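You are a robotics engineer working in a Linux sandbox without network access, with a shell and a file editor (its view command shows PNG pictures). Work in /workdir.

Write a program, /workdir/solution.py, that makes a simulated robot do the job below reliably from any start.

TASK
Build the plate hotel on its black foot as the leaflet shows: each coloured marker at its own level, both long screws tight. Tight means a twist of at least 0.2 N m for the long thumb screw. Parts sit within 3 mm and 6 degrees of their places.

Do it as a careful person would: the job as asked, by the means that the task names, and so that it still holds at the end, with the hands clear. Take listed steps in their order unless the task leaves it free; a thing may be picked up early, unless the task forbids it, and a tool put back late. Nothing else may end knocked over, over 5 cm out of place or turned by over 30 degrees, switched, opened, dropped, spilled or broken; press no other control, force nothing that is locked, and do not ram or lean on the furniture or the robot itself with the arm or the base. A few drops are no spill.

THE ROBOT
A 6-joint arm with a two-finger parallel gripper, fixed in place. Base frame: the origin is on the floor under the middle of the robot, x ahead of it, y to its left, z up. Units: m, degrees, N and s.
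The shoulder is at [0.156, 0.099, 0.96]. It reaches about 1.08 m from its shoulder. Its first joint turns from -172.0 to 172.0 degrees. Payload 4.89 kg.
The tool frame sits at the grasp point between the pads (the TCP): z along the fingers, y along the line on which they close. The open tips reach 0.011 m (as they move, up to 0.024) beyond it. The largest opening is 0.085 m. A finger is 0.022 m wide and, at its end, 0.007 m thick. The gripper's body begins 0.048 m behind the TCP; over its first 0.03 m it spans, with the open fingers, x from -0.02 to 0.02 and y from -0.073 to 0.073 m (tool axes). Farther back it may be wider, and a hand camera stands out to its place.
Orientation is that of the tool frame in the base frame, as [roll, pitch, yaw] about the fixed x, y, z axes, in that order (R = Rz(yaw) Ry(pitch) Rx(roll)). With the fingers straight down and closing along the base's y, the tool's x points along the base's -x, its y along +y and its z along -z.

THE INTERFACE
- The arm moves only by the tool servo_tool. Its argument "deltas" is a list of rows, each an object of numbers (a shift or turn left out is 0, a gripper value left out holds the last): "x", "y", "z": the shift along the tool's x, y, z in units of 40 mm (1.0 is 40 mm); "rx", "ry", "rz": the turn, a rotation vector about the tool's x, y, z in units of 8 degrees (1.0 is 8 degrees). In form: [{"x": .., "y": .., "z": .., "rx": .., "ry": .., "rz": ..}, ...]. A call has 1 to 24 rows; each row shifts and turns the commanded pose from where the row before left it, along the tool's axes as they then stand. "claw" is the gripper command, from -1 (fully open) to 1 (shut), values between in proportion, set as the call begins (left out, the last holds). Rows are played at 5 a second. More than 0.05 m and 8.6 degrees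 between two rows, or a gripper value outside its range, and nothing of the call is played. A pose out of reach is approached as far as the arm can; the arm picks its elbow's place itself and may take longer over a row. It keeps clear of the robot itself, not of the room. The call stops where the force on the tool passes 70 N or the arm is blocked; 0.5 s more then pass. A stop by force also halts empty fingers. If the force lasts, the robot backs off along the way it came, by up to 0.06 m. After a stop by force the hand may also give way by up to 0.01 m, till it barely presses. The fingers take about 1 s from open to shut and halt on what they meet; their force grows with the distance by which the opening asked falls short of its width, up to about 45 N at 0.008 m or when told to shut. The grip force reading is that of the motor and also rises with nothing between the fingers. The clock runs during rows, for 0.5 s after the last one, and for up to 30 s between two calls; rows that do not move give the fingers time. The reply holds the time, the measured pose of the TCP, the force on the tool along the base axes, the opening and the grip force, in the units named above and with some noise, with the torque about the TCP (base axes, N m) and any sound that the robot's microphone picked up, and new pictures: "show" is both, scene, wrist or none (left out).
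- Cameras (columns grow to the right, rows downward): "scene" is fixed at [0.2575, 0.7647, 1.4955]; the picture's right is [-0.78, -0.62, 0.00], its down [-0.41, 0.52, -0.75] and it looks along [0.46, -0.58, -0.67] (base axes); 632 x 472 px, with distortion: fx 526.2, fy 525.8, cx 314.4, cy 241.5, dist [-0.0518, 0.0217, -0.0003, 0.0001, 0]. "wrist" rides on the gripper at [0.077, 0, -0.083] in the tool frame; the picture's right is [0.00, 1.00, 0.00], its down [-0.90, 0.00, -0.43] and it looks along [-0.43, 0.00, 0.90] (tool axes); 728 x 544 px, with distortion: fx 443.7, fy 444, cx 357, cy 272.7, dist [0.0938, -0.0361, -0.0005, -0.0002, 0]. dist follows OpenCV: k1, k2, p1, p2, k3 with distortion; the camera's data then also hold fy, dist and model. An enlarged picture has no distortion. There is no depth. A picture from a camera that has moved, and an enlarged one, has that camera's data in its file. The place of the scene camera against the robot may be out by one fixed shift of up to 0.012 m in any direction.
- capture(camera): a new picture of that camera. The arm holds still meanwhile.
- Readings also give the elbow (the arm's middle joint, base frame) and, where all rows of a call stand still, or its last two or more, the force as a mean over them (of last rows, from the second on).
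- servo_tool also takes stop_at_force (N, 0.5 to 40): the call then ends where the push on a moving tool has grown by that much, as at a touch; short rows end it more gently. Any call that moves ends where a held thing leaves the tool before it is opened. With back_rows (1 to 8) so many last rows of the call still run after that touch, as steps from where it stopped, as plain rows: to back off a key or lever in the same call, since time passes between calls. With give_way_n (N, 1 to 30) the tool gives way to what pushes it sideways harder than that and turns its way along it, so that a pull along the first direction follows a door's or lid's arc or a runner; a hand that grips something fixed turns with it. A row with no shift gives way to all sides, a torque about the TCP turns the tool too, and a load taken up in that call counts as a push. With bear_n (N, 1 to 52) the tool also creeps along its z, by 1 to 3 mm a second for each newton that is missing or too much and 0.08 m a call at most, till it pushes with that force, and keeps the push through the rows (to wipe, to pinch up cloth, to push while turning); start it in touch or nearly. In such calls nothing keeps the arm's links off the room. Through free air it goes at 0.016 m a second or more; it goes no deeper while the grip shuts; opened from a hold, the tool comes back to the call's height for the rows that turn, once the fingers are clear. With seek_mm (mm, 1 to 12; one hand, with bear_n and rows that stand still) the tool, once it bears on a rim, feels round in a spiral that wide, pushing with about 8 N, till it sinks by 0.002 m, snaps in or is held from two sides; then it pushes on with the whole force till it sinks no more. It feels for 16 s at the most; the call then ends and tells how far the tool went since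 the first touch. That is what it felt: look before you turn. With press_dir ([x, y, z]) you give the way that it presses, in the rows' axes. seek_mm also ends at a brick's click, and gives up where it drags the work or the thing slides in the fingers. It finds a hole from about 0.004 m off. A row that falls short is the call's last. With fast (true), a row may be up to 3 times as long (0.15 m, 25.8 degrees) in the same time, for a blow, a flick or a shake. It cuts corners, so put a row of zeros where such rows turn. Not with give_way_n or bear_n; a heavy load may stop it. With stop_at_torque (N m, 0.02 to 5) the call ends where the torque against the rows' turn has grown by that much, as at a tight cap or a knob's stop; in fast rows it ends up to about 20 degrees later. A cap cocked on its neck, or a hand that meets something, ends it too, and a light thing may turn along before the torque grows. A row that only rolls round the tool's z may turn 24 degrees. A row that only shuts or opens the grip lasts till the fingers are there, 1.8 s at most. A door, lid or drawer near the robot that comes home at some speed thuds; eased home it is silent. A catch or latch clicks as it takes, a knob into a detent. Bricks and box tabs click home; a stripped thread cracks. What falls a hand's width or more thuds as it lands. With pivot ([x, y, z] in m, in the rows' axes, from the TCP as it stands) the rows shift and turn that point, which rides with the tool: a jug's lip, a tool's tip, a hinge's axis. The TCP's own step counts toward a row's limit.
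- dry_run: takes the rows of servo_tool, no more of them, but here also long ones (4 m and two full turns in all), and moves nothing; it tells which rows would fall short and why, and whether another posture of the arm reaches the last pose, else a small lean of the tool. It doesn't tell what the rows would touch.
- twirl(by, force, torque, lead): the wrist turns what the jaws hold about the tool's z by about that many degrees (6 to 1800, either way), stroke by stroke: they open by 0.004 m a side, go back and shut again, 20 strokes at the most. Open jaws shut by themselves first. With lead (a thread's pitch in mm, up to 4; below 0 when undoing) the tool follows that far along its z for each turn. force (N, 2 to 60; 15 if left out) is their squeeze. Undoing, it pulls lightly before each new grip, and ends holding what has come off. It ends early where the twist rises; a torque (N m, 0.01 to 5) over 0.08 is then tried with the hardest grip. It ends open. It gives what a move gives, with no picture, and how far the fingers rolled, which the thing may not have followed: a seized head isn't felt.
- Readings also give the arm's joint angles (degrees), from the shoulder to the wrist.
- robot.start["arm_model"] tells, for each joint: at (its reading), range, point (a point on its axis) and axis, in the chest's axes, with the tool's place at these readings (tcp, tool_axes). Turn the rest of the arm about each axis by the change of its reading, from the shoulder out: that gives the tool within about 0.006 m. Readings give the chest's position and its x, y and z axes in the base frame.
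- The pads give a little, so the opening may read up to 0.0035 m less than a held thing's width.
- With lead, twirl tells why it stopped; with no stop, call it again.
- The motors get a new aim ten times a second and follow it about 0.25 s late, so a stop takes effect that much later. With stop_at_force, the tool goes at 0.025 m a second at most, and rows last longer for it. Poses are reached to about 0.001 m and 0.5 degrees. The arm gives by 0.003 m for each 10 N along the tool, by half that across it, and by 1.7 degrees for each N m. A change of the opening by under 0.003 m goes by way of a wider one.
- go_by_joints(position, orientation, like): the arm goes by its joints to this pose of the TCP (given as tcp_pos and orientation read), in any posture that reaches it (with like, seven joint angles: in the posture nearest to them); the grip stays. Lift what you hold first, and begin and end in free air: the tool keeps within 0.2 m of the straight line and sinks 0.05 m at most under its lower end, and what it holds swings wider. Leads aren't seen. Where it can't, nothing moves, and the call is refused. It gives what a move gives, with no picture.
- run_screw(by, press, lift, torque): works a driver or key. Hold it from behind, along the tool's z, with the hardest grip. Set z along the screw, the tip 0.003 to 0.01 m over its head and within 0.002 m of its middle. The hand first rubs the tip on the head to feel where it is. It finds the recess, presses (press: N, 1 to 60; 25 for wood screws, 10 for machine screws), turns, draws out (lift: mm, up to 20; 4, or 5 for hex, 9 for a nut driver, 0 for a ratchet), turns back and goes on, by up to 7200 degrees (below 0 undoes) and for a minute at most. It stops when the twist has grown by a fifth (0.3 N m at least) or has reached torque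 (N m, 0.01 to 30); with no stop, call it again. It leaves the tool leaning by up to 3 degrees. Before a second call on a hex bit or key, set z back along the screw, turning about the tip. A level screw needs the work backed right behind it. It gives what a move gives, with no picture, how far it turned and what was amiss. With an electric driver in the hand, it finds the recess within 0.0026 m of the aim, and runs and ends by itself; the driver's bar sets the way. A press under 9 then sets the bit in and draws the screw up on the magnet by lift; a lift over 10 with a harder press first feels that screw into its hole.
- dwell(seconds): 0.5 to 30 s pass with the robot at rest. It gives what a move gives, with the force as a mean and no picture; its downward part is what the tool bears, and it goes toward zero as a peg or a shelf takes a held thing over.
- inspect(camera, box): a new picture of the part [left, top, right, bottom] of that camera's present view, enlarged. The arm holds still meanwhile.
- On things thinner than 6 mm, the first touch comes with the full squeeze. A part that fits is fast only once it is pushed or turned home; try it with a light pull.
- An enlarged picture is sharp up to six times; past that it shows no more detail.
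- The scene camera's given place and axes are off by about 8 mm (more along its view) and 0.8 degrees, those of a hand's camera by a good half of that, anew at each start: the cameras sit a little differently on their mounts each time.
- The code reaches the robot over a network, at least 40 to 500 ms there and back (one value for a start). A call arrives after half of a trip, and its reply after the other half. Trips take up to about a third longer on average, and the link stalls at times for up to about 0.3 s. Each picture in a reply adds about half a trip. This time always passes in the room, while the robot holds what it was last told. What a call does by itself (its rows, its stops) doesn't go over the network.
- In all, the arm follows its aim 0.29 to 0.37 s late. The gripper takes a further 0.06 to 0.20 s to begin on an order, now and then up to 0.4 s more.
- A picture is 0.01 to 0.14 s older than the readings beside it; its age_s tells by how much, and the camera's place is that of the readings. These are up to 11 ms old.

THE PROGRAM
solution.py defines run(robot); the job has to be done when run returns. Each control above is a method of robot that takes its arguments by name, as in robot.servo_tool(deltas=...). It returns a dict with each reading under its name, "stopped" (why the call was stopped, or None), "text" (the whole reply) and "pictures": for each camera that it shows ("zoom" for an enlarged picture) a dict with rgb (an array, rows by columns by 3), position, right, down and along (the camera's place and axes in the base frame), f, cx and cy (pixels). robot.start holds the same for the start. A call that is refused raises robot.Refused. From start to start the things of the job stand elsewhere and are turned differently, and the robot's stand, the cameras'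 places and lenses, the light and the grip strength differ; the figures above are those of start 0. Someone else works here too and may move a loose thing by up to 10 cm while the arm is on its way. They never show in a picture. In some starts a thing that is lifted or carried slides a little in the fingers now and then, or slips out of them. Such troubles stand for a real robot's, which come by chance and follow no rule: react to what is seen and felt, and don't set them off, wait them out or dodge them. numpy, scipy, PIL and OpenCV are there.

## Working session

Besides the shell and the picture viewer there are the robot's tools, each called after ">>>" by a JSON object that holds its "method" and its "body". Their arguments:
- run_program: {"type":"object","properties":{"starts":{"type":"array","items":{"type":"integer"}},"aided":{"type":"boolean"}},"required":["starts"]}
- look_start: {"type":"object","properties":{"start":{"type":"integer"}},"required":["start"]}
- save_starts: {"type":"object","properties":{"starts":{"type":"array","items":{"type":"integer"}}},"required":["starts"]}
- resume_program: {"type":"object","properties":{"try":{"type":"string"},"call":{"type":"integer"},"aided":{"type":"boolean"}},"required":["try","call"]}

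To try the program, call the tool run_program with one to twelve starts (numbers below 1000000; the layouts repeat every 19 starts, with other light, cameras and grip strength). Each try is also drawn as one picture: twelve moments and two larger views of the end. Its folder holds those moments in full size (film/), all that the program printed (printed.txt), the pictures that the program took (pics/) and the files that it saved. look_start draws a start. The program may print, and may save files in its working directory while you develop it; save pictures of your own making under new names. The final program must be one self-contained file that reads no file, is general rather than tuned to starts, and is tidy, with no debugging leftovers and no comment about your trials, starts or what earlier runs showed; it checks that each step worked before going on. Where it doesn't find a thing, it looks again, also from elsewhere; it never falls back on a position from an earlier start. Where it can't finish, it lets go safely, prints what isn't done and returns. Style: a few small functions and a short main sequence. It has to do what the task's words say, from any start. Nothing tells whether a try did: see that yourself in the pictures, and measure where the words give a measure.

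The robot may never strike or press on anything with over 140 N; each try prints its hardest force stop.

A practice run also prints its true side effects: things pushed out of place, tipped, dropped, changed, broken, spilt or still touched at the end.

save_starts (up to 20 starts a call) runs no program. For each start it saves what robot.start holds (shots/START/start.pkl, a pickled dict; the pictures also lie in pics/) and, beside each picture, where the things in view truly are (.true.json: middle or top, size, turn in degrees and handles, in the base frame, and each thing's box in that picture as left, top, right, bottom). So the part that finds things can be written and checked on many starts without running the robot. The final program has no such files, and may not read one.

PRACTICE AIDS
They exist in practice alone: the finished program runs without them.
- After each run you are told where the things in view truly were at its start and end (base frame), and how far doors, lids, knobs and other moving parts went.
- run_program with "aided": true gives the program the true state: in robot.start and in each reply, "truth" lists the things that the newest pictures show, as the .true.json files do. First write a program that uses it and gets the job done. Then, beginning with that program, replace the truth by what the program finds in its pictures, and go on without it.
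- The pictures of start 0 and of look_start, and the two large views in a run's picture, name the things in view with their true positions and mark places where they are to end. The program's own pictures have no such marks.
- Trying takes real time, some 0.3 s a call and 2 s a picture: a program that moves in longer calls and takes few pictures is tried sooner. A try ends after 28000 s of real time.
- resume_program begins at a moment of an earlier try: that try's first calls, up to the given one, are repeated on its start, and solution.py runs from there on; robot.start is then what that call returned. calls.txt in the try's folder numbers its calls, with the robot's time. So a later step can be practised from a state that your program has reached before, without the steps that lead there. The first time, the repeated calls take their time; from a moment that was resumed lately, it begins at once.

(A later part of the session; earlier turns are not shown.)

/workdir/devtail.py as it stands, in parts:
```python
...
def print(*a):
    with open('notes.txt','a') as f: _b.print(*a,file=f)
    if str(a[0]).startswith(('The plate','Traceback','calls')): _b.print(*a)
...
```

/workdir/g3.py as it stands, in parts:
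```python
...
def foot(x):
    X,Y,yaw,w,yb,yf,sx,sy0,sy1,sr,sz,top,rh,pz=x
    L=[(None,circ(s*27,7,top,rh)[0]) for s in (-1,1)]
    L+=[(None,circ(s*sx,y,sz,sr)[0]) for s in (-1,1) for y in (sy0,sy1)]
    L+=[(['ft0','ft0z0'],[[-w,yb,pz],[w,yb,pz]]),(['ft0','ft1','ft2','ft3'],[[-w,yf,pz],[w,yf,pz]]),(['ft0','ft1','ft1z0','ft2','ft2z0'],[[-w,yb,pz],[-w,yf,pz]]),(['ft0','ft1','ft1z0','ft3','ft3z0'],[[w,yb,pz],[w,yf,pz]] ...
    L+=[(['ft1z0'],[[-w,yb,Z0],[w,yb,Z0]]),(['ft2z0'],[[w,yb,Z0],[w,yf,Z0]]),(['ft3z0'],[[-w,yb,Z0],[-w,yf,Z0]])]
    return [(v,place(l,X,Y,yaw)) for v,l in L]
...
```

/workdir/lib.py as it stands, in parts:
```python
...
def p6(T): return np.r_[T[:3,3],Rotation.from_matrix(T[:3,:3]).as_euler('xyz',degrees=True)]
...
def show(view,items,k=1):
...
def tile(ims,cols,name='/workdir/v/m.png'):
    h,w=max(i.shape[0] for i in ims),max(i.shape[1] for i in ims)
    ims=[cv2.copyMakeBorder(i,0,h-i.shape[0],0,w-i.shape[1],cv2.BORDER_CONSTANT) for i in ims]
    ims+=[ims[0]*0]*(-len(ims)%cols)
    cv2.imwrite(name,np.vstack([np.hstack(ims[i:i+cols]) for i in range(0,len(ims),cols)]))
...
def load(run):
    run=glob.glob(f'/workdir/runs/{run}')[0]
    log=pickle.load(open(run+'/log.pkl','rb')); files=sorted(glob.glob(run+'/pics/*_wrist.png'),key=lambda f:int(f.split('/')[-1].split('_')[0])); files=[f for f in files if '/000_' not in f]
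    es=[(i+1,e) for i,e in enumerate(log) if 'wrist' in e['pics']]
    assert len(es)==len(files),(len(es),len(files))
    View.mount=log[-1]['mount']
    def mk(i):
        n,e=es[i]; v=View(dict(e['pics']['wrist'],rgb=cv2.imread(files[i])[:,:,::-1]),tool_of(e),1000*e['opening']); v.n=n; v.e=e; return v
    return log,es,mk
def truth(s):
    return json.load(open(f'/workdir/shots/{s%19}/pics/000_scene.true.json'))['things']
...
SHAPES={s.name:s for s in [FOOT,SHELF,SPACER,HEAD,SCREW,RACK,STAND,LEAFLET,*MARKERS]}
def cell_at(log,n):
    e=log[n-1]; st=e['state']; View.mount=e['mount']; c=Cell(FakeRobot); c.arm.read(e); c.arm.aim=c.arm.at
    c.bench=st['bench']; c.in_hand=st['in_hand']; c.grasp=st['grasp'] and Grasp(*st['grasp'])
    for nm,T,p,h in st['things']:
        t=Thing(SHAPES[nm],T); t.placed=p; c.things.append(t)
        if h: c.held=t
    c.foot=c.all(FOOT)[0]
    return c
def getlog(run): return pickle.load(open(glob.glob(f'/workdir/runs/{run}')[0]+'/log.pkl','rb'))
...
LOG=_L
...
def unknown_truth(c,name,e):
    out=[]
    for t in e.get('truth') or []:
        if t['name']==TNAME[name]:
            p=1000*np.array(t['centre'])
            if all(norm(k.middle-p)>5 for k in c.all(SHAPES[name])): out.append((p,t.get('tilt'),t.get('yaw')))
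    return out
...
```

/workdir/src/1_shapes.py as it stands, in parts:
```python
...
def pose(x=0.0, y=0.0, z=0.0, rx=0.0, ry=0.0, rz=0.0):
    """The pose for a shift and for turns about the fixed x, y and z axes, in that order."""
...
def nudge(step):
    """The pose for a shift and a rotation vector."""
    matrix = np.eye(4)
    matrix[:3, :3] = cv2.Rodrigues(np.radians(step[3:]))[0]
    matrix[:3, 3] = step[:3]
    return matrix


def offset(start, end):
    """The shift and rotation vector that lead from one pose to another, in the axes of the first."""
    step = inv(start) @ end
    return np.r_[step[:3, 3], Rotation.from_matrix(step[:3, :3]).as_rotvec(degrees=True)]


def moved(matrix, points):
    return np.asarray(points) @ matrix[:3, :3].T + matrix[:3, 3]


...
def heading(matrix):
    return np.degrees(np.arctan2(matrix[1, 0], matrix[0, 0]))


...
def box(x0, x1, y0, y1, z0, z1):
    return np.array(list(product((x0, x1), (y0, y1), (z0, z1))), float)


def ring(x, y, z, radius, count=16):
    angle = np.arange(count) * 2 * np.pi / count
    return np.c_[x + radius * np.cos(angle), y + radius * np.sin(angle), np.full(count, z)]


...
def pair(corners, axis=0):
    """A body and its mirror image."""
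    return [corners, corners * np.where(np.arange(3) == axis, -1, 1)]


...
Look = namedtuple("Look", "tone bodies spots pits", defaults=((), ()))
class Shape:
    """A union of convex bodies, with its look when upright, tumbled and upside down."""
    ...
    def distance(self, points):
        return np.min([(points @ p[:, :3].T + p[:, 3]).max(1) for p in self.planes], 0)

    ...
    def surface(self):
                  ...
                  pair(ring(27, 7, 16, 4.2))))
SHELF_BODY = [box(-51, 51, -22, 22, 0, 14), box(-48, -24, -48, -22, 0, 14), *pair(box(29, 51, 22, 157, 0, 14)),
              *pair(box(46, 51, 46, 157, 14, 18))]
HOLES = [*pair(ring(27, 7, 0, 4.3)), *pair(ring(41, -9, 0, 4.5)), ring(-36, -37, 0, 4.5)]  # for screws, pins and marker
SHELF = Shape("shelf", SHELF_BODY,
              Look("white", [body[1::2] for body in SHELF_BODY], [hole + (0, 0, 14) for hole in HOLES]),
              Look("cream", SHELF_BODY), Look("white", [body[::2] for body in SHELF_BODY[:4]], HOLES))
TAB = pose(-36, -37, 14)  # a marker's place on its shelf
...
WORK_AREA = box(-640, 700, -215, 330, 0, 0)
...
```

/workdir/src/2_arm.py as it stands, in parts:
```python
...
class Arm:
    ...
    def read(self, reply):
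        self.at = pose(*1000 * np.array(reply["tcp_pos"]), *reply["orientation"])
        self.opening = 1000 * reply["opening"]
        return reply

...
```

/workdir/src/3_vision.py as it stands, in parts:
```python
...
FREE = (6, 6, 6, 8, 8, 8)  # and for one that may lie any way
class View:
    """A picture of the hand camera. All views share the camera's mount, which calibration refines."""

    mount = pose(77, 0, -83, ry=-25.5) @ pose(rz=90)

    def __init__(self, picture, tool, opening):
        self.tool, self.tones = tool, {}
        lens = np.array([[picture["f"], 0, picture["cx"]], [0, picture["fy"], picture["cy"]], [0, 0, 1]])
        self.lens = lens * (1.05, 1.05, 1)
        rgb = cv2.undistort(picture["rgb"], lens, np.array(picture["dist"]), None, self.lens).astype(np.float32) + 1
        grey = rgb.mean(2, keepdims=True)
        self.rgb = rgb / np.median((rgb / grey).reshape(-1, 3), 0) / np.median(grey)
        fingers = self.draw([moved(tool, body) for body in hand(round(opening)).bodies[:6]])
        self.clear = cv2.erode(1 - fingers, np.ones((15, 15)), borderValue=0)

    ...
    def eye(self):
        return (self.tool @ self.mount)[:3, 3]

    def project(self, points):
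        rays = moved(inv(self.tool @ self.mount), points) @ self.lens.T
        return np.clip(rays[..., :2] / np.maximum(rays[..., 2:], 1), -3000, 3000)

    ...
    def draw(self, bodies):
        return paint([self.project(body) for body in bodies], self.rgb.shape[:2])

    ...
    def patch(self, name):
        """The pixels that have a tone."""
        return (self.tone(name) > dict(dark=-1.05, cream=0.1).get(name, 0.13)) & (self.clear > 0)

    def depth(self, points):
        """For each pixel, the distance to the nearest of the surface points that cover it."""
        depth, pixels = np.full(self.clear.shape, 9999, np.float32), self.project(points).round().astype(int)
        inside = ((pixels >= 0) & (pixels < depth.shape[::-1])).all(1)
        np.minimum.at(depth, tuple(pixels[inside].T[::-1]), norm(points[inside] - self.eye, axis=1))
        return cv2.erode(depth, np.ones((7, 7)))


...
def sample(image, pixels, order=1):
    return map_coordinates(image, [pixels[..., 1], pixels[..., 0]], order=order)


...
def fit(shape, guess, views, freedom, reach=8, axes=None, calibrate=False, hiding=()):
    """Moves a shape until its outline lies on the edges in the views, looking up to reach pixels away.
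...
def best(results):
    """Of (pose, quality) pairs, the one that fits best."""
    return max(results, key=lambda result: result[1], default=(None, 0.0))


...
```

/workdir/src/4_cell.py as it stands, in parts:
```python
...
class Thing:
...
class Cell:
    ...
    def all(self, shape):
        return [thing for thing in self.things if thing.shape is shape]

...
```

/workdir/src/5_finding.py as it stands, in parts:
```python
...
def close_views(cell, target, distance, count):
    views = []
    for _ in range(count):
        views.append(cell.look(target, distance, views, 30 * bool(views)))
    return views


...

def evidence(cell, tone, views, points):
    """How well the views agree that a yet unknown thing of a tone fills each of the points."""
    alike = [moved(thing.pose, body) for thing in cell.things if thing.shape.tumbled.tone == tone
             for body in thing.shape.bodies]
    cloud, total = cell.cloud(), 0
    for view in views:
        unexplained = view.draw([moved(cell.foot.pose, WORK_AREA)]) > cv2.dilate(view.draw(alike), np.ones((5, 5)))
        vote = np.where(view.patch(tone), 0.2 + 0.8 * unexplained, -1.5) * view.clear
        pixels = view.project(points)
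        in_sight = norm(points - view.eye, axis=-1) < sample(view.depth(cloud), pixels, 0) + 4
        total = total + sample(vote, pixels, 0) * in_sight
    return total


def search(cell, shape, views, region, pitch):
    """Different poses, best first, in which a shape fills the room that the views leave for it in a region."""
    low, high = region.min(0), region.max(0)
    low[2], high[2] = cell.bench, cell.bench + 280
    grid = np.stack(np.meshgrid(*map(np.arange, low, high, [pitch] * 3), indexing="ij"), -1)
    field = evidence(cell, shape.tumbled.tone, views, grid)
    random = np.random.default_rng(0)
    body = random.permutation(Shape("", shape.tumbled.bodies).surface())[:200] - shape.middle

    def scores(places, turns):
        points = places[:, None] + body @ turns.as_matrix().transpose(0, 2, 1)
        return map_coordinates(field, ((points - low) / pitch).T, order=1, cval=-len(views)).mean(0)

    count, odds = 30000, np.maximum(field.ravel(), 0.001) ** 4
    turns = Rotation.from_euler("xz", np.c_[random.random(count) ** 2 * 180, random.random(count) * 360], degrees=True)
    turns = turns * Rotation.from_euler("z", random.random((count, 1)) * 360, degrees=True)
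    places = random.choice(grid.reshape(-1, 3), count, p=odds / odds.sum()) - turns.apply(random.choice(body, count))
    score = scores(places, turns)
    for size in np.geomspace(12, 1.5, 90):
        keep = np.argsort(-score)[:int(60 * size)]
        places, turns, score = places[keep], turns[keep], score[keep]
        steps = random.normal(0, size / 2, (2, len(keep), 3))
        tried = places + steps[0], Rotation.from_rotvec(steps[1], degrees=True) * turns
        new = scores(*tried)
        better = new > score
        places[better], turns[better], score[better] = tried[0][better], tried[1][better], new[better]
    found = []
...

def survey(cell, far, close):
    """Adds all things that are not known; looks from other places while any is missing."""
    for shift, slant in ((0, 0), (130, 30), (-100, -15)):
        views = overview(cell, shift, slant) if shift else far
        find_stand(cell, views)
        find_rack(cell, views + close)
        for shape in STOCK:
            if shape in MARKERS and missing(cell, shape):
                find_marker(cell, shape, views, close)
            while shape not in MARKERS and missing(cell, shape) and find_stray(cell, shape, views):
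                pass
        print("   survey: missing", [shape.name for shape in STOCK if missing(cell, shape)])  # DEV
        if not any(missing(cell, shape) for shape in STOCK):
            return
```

View /workdir/v/m.png

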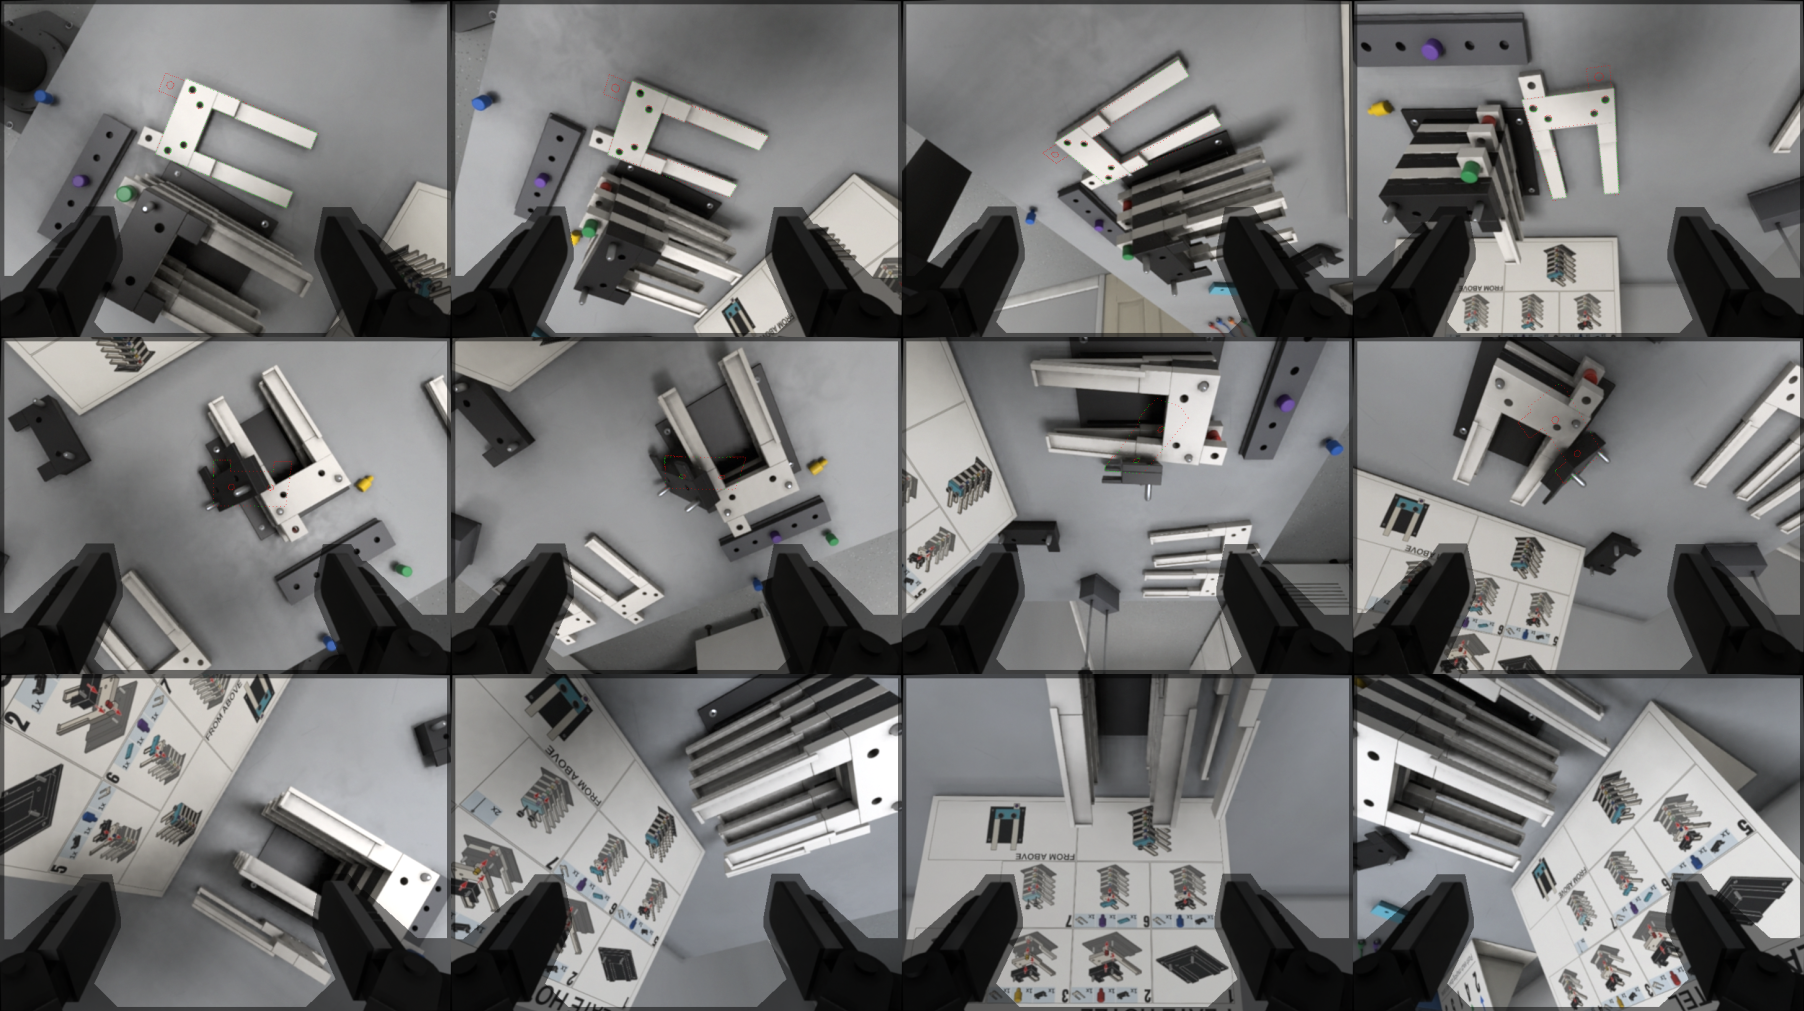

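```bash
cd /workdir && cat > t3.py <<'E'
from lib import *
cases=pickle.load(open('cases.pkl','rb'))
run,n,name,place,(P,tilt,yaw)=cases[8]; log,es,mk=load(run); c=cell_at(log,n); views=[mk(i) for i,(m,e) in enumerate(es) if m<=n and m>n-9][-4:]
W=pose(*P,rz=yaw+180)@pose(rx=-1.8)@pose(ry=180)@pose(*-SHELF.middle)
print(p6(W)); w,q=fit(SHELF,W,views,FREE,10); print(p6(w),q)
ims=[]
for v in views[1:]:
    p=v.project(P[None])[0].astype(int); im=show(v,[(SHELF,w)],2); ims.append(im[max(0,2*p[1]-280):2*p[1]+280,max(0,2*p[0]-300):2*p[0]+300])
tile(ims,3)
E
python3 t3.py
```

```text
[ 682.3   75.5  759.7 -178.2    0.    98. ]
[ 682.1   76.2  754.4 -179.6   -0.3   97.6] 0.7511394712853237
```

View /workdir/v/m.png

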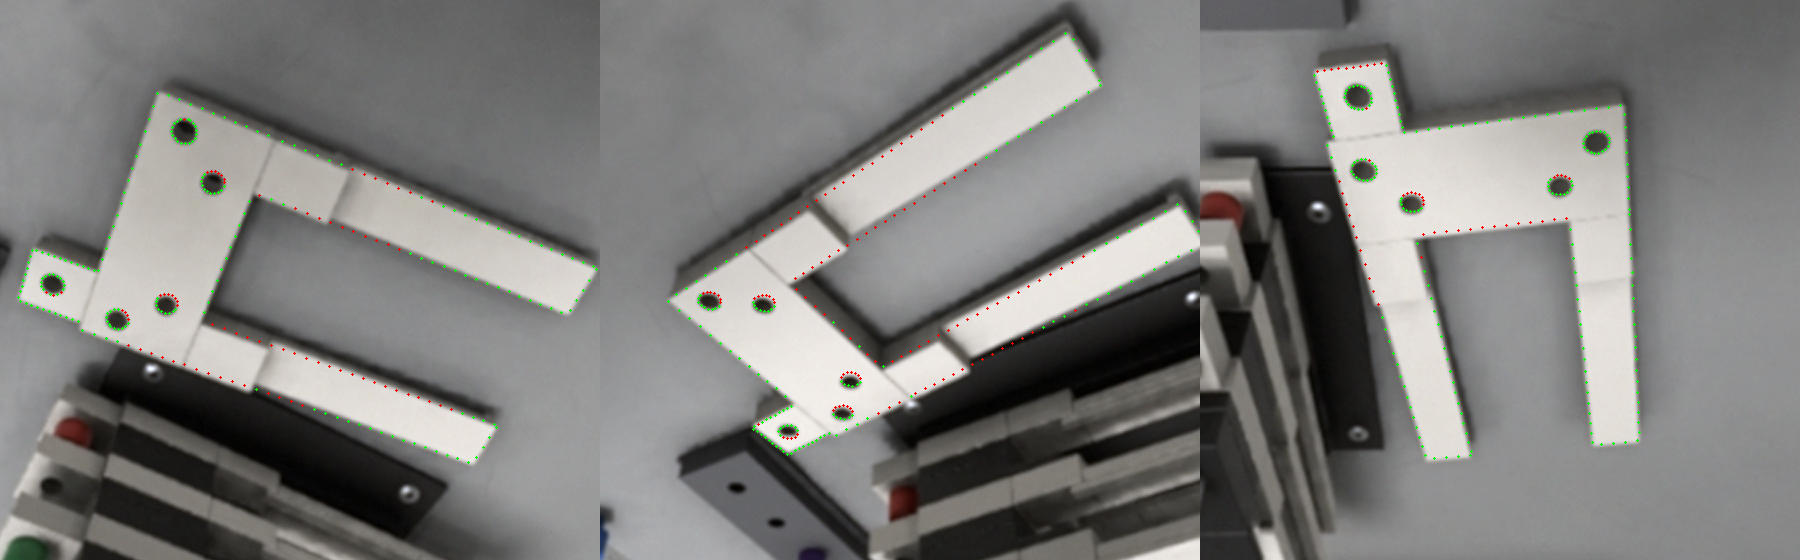

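```bash
cd /workdir && cat > t3.py <<'E'
from lib import *
cases=pickle.load(open('cases.pkl','rb'))
for k in (8,12):
    run,n,name,place,(P,tilt,yaw)=cases[k]; log,es,mk=load(run); c=cell_at(log,n); views=[mk(i) for i,(m,e) in enumerate(es) if m<=n and m>n-9][-4:]
    W=pose(*P,rz=yaw+180)@pose(rx=-1.8)@pose(ry=180)@pose(*-SHELF.middle)
    for zs in (4,6,7,8,9):
      r=[]
      for ys in (48,50,52,54,56):
        B=[box(-51, 51, -22, 22, 0, 14), box(-48, -24, -48, -22, 0, 14), *pair(box(29, 51, 22, ys, 0, 14)),*pair(box(29, 51, ys, 157, zs, 14))]
        SHELF.inverted=Look('white',[b[::2] for b in B],HOLES)
        w,q=fit(SHELF,W,views,FREE,6); r.append(round(q,3))
      print(zs,r,p6(w))
E
python3 t3.py
```

```text
4 [np.float64(0.885), np.float64(0.888), np.float64(0.89), np.float64(0.894), np.float64(0.884)] [682.1  76.2 755.  179.   -0.   97.6]
6 [np.float64(0.936), np.float64(0.937), np.float64(0.962), np.float64(0.941), np.float64(0.937)] [682.   76.2 755.2 178.3   0.1  97.6]
7 [np.float64(0.943), np.float64(0.948), np.float64(0.973), np.float64(0.956), np.float64(0.942)] [682.   76.2 755.3 177.9   0.2  97.6]
8 [np.float64(0.952), np.float64(0.958), np.float64(0.983), np.float64(0.961), np.float64(0.951)] [682.   76.2 755.4 177.6   0.2  97.6]
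9 [np.float64(0.957), np.float64(0.958), np.float64(0.985), np.float64(0.962), np.float64(0.951)] [682.   76.2 755.5 177.2   0.3  97.6]
4 [np.float64(0.92), np.float64(0.924), np.float64(0.929), np.float64(0.928), np.float64(0.918)] [782.7 117.3 755.1 179.1  -0.3  96.7]
6 [np.float64(0.962), np.float64(0.96), np.float64(0.967), np.float64(0.965), np.float64(0.955)] [782.7 117.3 755.2 178.4  -0.2  96.7]
7 [np.float64(0.971), np.float64(0.971), np.float64(0.982), np.float64(0.97), np.float64(0.967)] [782.7 117.3 755.3 178.1  -0.1  96.7]
8 [np.float64(0.968), np.float64(0.972), np.float64(0.985), np.float64(0.972), np.float64(0.969)] [782.7 117.3 755.4 177.7  -0.1  96.8]
9 [np.float64(0.971), np.float64(0.969), np.float64(0.992), np.float64(0.977), np.float64(0.972)] [782.7 117.3 755.5 177.4  -0.1  96.8]
```

```bash
cd /workdir && python3 - <<'E'
p='src/1_shapes.py'; s=open(p).read()
s=s.replace('''SHELF_BODY = [box(-51, 51, -22, 22, 0, 14), box(-48, -24, -48, -22, 0, 14), *pair(box(29, 51, 22, 157, 0, 14)),
              *pair(box(46, 51, 46, 157, 14, 18))]''','''SHELF_BODY = [box(-51, 51, -22, 22, 0, 14), box(-48, -24, -48, -22, 0, 14), *pair(box(29, 51, 22, 52, 0, 14)),
              *pair(box(29, 51, 52, 157, 8, 14)), *pair(box(46, 51, 46, 157, 14, 18))]''')
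s=s.replace('SHELF_BODY[:4]','SHELF_BODY[:6]')
open(p,'w').write(s)
E
cat > t3.py <<'E'
from lib import *
np.set_printoptions(precision=3)
for s in (209,211,220,223,226):
    fs=sorted(glob.glob(f'runs/019_start{s}/pics/*_wrist.png'),key=lambda f:int(f.split('/')[-1].split('_')[0]))
    W=[]
    for f in fs[:110]:
        rgb=cv2.imread(f)[::3,::3,::-1].astype(np.float32)+1; g=rgb.mean(2,keepdims=True); m=np.median((rgb/g).reshape(-1,3),0); W.append([m[0]-m[2],np.median(g)])
    W=np.array(W); print(s,'first',W[:6,0],'pct',np.percentile(W[:,0],[2,10,50,90,98]),'grey',np.percentile(W[:,1],[2,50,98]))
E
python3 t3.py
```

```text
209 first [0.243 0.245 0.24  0.243 0.243 0.243] pct [0.236 0.239 0.248 0.273 0.291] grey [ 43.667  81.083 103.76 ]
211 first [0.169 0.167 0.173 0.163 0.163 0.159] pct [0.153 0.158 0.166 0.18  0.2  ] grey [52.727 87.167 99.667]
220 first [0.035 0.036 0.034 0.033 0.032 0.033] pct [0.027 0.03  0.035 0.048 0.094] grey [ 53.933 100.    125.943]
223 first [-0.006  0.004  0.018  0.002 -0.002 -0.002] pct [-0.017 -0.01  -0.002  0.018  0.024] grey [ 68.427 105.833 129.573]
226 first [0.071 0.075 0.072 0.073 0.072 0.071] pct [0.067 0.068 0.074 0.101 0.133] grey [ 73.06  127.    152.427]
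```

```bash
cd /workdir && python3 - <<'E'
p='src/3_vision.py'; s=open(p).read()
s=s.replace('''    """A picture of the hand camera. All views share the camera's mount, which calibration refines."""

    mount = pose(77, 0, -83, ry=-25.5) @ pose(rz=90)
''','''    """A picture of the hand camera. All views share its mount, which calibration refines, and its colour cast."""

    mount = pose(77, 0, -83, ry=-25.5) @ pose(rz=90)
    casts = []
''')
s=s.replace('''        self.rgb = rgb / np.median((rgb / grey).reshape(-1, 3), 0) / np.median(grey)
''','''        self.casts.append(np.median((rgb / grey).reshape(-1, 3), 0))
        self.rgb = rgb / np.median(self.casts, 0) / np.median(grey)
''')
s=s.replace("return cv2.erode(depth, np.ones((7, 7)))","return cv2.erode(depth, np.ones((9, 9)))")
open(p,'w').write(s)
p='lib.py'; s=open(p).read()
s=s.replace("    return log,es,mk\n","    View.casts.clear()\n    if len(es)>9: [mk(i) for i in range(5)]; View.casts*=10\n    return log,es,mk\n")
open(p,'w').write(s)
p='src/5_finding.py'; s=open(p).read()
a=s.index('def evidence('); b=s.index('def survey(')
s=s[:a]+'''def evidence(cell, tone, views, points):
    """How well the views agree that a yet unknown thing of a tone fills each of the points."""
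    alike = np.vstack([np.zeros(3)] + [thing.surface() for thing in cell.things if thing.shape.tumbled.tone == tone])
    cloud, total = cell.cloud(), 0
    for view in views:
        depth, pixels = view.depth(cloud), view.project(points)
        unexplained = view.draw([moved(cell.foot.pose, WORK_AREA)]) * (view.depth(alike) >= np.minimum(depth + 5, 9000))
        vote = np.where(view.patch(tone), 0.2 + 0.8 * unexplained, -1.5) * view.clear
        total = total + sample(vote, pixels, 0) * (norm(points - view.eye, axis=-1) < sample(depth, pixels, 0) + 4)
    return total


def search(cell, shape, views, region, pitch):
    """Different poses, best first, in which a shape fills the room that the views leave for it in a region."""
    low, high = np.r_[region.min(0)[:2], cell.bench], np.r_[region.max(0)[:2], cell.bench + 280]
    grid = np.stack(np.meshgrid(*map(np.arange, low, high, [pitch] * 3), indexing="ij"), -1)
    field = evidence(cell, shape.tumbled.tone, views, grid)
    random, solid = np.random.default_rng(0), Shape("", shape.tumbled.bodies)
    body = random.choice(solid.surface(), 160)
    rim = body + random.choice(ring(0, 0, 0, 20), 160)
    probes = np.vstack([body, rim[solid.distance(rim) > 8][:60]]) - shape.middle

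    def scores(places, turns):
        points = places[:, None] + probes @ turns.as_matrix().transpose(0, 2, 1)
        values = map_coordinates(field, ((points - low) / pitch).T, order=1, cval=-len(views))
        return values[:160].mean(0) - RIM * np.maximum(values[160:], 0).mean(0)

    count, odds = 40000, np.clip(field.ravel(), 0.001, CLIP) ** 4
    turns = Rotation.from_euler("zxz", random.random((count, 3)) * 360, degrees=True)
    places = random.choice(grid.reshape(-1, 3), count, p=odds / odds.sum()) - turns.apply(random.choice(probes, count))
    score = scores(places, turns)
    for size in np.geomspace(14, 1.5, 100):
        keep = np.argsort(-score)[:int(8 * size ** 2) + 60]
        places, turns, score = places[keep], turns[keep], score[keep]
        steps = random.normal(0, size / 2, (2, len(keep), 3))
        tried = places + steps[0], Rotation.from_rotvec(steps[1], degrees=True) * turns
        new = scores(*tried)
        better = new > score
        places[better], turns[better], score[better] = tried[0][better], tried[1][better], new[better]
    found = []
    for index in np.argsort(-score):
        where = nudge(np.r_[places[index], turns[index].as_rotvec(degrees=True)]) @ pose(*-shape.middle)
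        if score[index] > 0.1 and all(norm(offset(other, where)) > 12 for other in found):
            found.append(where)
    global TOP; TOP = score.max()  # DEV
    return found

RIM, CLIP = 0.8, 9


def settled(cell, shape, where, quality):
    """A fitted pose, laid flat if it nearly is, and its quality, less if the thing could not rest there."""
    flat = pose(*where[:2, 3], cell.bench, rz=heading(where))
    if abs(moved(where, shape.corners) - moved(flat, shape.corners)).max() < 2.5:
        return flat, quality + 0.05
    points = moved(where, shape.surface())
    gap = min(points[:, 2].min() - cell.bench, cdist(points[::3], cell.cloud()[::3]).min() - 3)
    return where, quality - 0.3 * (abs(gap) > 4)


def examine(cell, shape, views, place):
    """The pose and the fit of a thing that close views show near a place, lying any way."""
    guesses = search(cell, shape, views, place + box(-190, 190, -190, 190, 0, 0), 4)
    middle = shape.bodies[0].mean(0)
    flips = [pose(*middle, *turn) @ pose(*-middle) for turn in 180 * np.eye(3)]
    guesses = guesses[:10] + [guess @ flip for guess in guesses[:3] for flip in flips]
    global RES; RES = [settled(cell, shape, *fit(shape, guess, views, FREE, 10)) for guess in guesses]
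    return best(RES)


def find_stray(cell, shape, far):
    """Adds a thing that may lie any way, after a close look at the likely places. False if there is none."""
    looked = []
    for rough in search(cell, shape, far, moved(cell.foot.pose, WORK_AREA), 7):
        place = moved(rough, shape.middle)
        if len(looked) < 2 and all(norm(place - other) > 120 for other in looked):
            looked.append(place)
            views = close_views(cell, place, 370, 4)
            where, quality = examine(cell, shape, views, place)
            print(f"   [{len(LOG.log)}] stray", shape.name, place, where is not None and p6(where), round(quality, 2))  # DEV
            if quality > 0.45:
                cell.things.append(Thing(shape, where))
                return True
    return False


'''+s[b:]
open(p,'w').write(s)
E
cat > t5.py <<'E'
import lib
from lib import *
if sys.argv[1]=='make':
    out=[]
    for r in sorted(glob.glob('runs/019_*')):
        run=r[5:]; txt=open(r+'/notes.txt').read(); log=getlog(run); seen=set()
        for m in re.finditer(r'(?:lost|missing) [^\n]*\n(?:   marker[^\n]*\n)*   \[(\d+)\] stray (shelf|spacer)',txt):
            n=int(m[1]); ps=[i+1 for i,e in enumerate(log[:n]) if 'wrist' in e['pics']][-8:-4]
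            if any(log[i-1]['tcp_pos'][2]<1.15 for i in ps): continue
            c=cell_at(log,n); T=[t for i in ps for t in unknown_truth(c,m[2],log[i-1])]
            if T and (tuple((T[0][0]/8).round()),round(log[ps[0]-1]['orientation'][1]/15)) not in seen: seen.add((tuple((T[0][0]/8).round()),round(log[ps[0]-1]['orientation'][1]/15))); out.append((run,n,m[2],ps,T))
    pickle.dump(out,open('far.pkl','wb')); print(len(out)); sys.exit()
cur=None
for k,(run,n,name,ps,T) in list(enumerate(pickle.load(open('far.pkl','rb'))))[eval(sys.argv[1])]:
    if run!=cur: log,es,mk=load(run); cur=run
    c=cell_at(log,n); views=[mk(i) for i,(m,e) in enumerate(es) if m in ps]; sh=SHAPES[name]; t0=time.time()
    F=search(c,sh,views,moved(c.foot.pose,WORK_AREA),7); L=[]
    for w in F:
        p=moved(w,sh.middle)
        if all(norm(p-o)>120 for o in L): L.append(p)
    errs=[int(min(norm(p-t[0]) for t in T)) for p in L[:3]]
    print(k,run[-3:],n,name,T[0][1],errs,'%.2f'%lib.TOP,'%.0fs'%(time.time()-t0),'' if errs and errs[0]<70 else ('BAD',L[:1],T[0][0]),flush=True)
E
python3 t5.py make; export OMP_NUM_THREADS=1 OPENBLAS_NUM_THREADS=1; (python3 t5.py 'slice(0,24)' > o1.txt 2>&1 &  python3 t5.py 'slice(24,None)' > o2.txt 2>&1; wait); cat o1.txt o2.txt | cut -c1-130
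```

```text
57
0 209 215 spacer 56 [15] 1.62 3s 
1 209 311 shelf 0 [5, 454] 1.45 2s 
2 209 340 shelf 178 [0, 478] 1.33 2s 
3 209 406 spacer 0 [35] 1.47 2s 
4 210 212 spacer 45 [14] 1.00 2s 
5 210 254 shelf 13 [3, 723] 1.35 2s 
6 210 340 spacer 3 [34] 1.68 2s 
7 211 216 spacer 60 [17] 1.43 2s 
8 211 240 spacer 60 [54] 1.20 3s 
9 211 337 shelf 178 [1, 731] 1.27 2s 
10 211 403 shelf 178 [712] 1.50 2s ('BAD', [array([ 924.9, -599.5,  823.5])], array([736.,  83., 749.]))
11 211 421 shelf 178 [8, 740, 732] 1.26 2s 
12 211 529 shelf 180 [597] 0.97 2s ('BAD', [array([ 918.9, -624.2,  832.6])], array([775., -49., 905.]))
13 211 546 shelf 180 [574] 1.50 2s ('BAD', [array([ 923.1, -598.5,  823.3])], array([775., -49., 905.]))
14 211 565 shelf 180 [610, 573, 5] 0.77 3s ('BAD', [array([ 949.1, -628.8,  824.9])], array([775., -49., 905.]))
15 212 231 shelf 0 [1, 644, 432] 1.53 2s 
16 212 283 shelf 7 [2, 473, 505] 1.29 2s 
17 212 369 shelf 178 [4, 216, 762] 1.59 2s 
18 212 404 shelf 180 [588] 1.20 2s ('BAD', [array([ 969.1, -620.3,  834. ])], array([825., -51., 869.]))
19 212 429 shelf 180 [620] 1.80 2s ('BAD', [array([1002.1, -639.1,  779.1])], array([825., -51., 869.]))
20 212 446 shelf 180 [77, 607, 574] 0.91 2s ('BAD', [array([776.5, -76.9, 924.1])], array([825., -51., 869.]))
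21 212 503 shelf 180 [593, 16] 0.98 2s ('BAD', [array([ 990.5, -621.1,  828. ])], array([824., -53., 869.]))
22 212 605 shelf 180 [563] 1.51 2s ('BAD', [array([ 967.3, -592.5,  828.8])], array([824., -49., 869.]))
23 213 185 spacer 3 [35] 1.36 2s 
24 213 231 shelf 178 [4, 464] 1.54 3s 
25 218 161 shelf 0 [4, 460, 278] 1.43 3s 
26 218 186 shelf 0 [2, 476, 333] 1.38 2s 
27 218 294 spacer 0 [3] 2.29 2s 
28 218 334 shelf 0 [7, 913] 0.88 2s 
29 218 350 shelf 0 [892] 1.42 2s ('BAD', [array([ 975.2, -504.3,  817.7])], array([704., 343., 749.]))
30 218 367 shelf 0 [4, 930, 844] 1.69 2s 
31 220 160 spacer 53 [3] 1.41 3s 
32 220 180 spacer 53 [28] 1.12 2s 
33 220 248 spacer 46 [15] 1.53 2s 
34 220 291 spacer 41 [10] 1.66 2s 
35 220 361 shelf 90 [395, 693, 219] 1.30 2s ('BAD', [array([ 900.2, -354.5,  825.6])], array([747.,   8., 791.]))
36 220 385 shelf 90 [686] 1.49 3s ('BAD', [array([ 898.2, -661. ,  816.4])], array([747.,   8., 791.]))
37 220 401 shelf 90 [317, 254, 694] 0.90 2s ('BAD', [array([ 866.2, -285.9,  799.8])], array([747.,   8., 791.]))
38 222 50 spacer 90 [14] 1.17 2s 
39 222 249 spacer 0 [4] 1.43 2s 
40 222 290 shelf 0 [2, 836] 1.53 2s 
41 222 350 spacer 0 [37] 2.11 2s 
42 223 195 spacer 0 [31] 1.94 2s 
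43 223 280 spacer 3 [7] 1.40 2s 
44 223 354 spacer 0 [37] 1.56 2s 
45 225 132 spacer 0 [19] 2.02 2s 
46 225 211 spacer 20 [19] 1.99 2s 
47 225 325 shelf 0 [4, 479] 1.36 2s 
48 225 404 spacer 90 [5] 1.45 2s 
49 225 441 spacer 90 [4, 172] 1.68 2s 
50 225 474 spacer 90 [18] 1.28 2s 
51 226 236 shelf 171 [591, 635, 513] 0.78 2s ('BAD', [array([ 880.6, -557.7,  894.8])], array([ 503., -124.,  757.]))
52 226 278 shelf 171 [597] 1.46 2s ('BAD', [array([ 908.7, -558.6,  820.6])], array([ 503., -124.,  757.]))
53 227 154 shelf 42 [13, 559] 1.29 2s 
54 227 172 shelf 42 [538, 40] 1.48 3s ('BAD', [array([ 979.8, -550.2,  822.1])], array([825., -34., 813.]))
55 227 189 shelf 42 [38, 552] 1.22 3s 
56 227 311 shelf 178 [4, 446] 1.34 2s 
```

```bash
cd /workdir; ls; wc -l src/*; cat build.sh; cat post.py
```

```text
ba.py
ba2.py
body.py
build.sh
cases.pkl
dev.py
devtail.py
drop.py
exp.py
exp_seek.py
far.pkl
g1.py
g2.py
g3.py
geo.py
lib.py
mont.py
o1.txt
o2.txt
pics
post.py
pr.sh
runs
shots
solution.py
src
src_v2
start0
t1.py
t2.py
t3.py
t4.py
t5.py
v
  232 src/1_shapes.py
  113 src/2_arm.py
  202 src/3_vision.py
   99 src/4_cell.py
  274 src/5_finding.py
  213 src/6_handling.py
  178 src/7_job.py
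 1311 total
#!/bin/bash
cd /workdir; cat src/[0-9]_*.py $1 devtail.py $2 > solution.py; python3 -c "import ast;ast.parse(open('/workdir/solution.py').read())"; python3 -m pyflakes solution.py 2>/dev/null
DROP_FROM,DROP_MAX,DROP_P=60,3,0.45
_put=put; _D=dict(n=0,rng=None,last=None)
def put(cell,goal):
    if _D['rng'] is None: _D['rng']=np.random.default_rng(int(abs(View.mount[0,3])*1e6))
    rng=_D['rng']; z=goal[2,3]-cell.bench
    if cell.held.shape in (SHELF,SPACER,HEAD) and z>DROP_FROM and _D['n']<DROP_MAX and _D['last']!=round(z) and rng.random()<DROP_P:
        _D['n']+=1; _D['last']=round(z)
        d=(cell.held.pose[:3,3]-goal[:3,3])*(1,1,0); d=d/norm(d)*rng.uniform(60,170)
        end=raised(goal,rng.uniform(35,55))@inv(cell.in_hand)
        start=pose(*d)@end
        if in_reach(start) and cell.room(start,50,cell.cloud())>8:
            cell.travel(start); print(f'[{len(LOG.log)}] TEST DROP',cell.held.shape.name,d,z)
            cell.arm.follow([end],30,opening=cell.grasp.opening)
            cell.arm.grip(0)
            raise Trouble('test drop')
    return _put(cell,goal)
```

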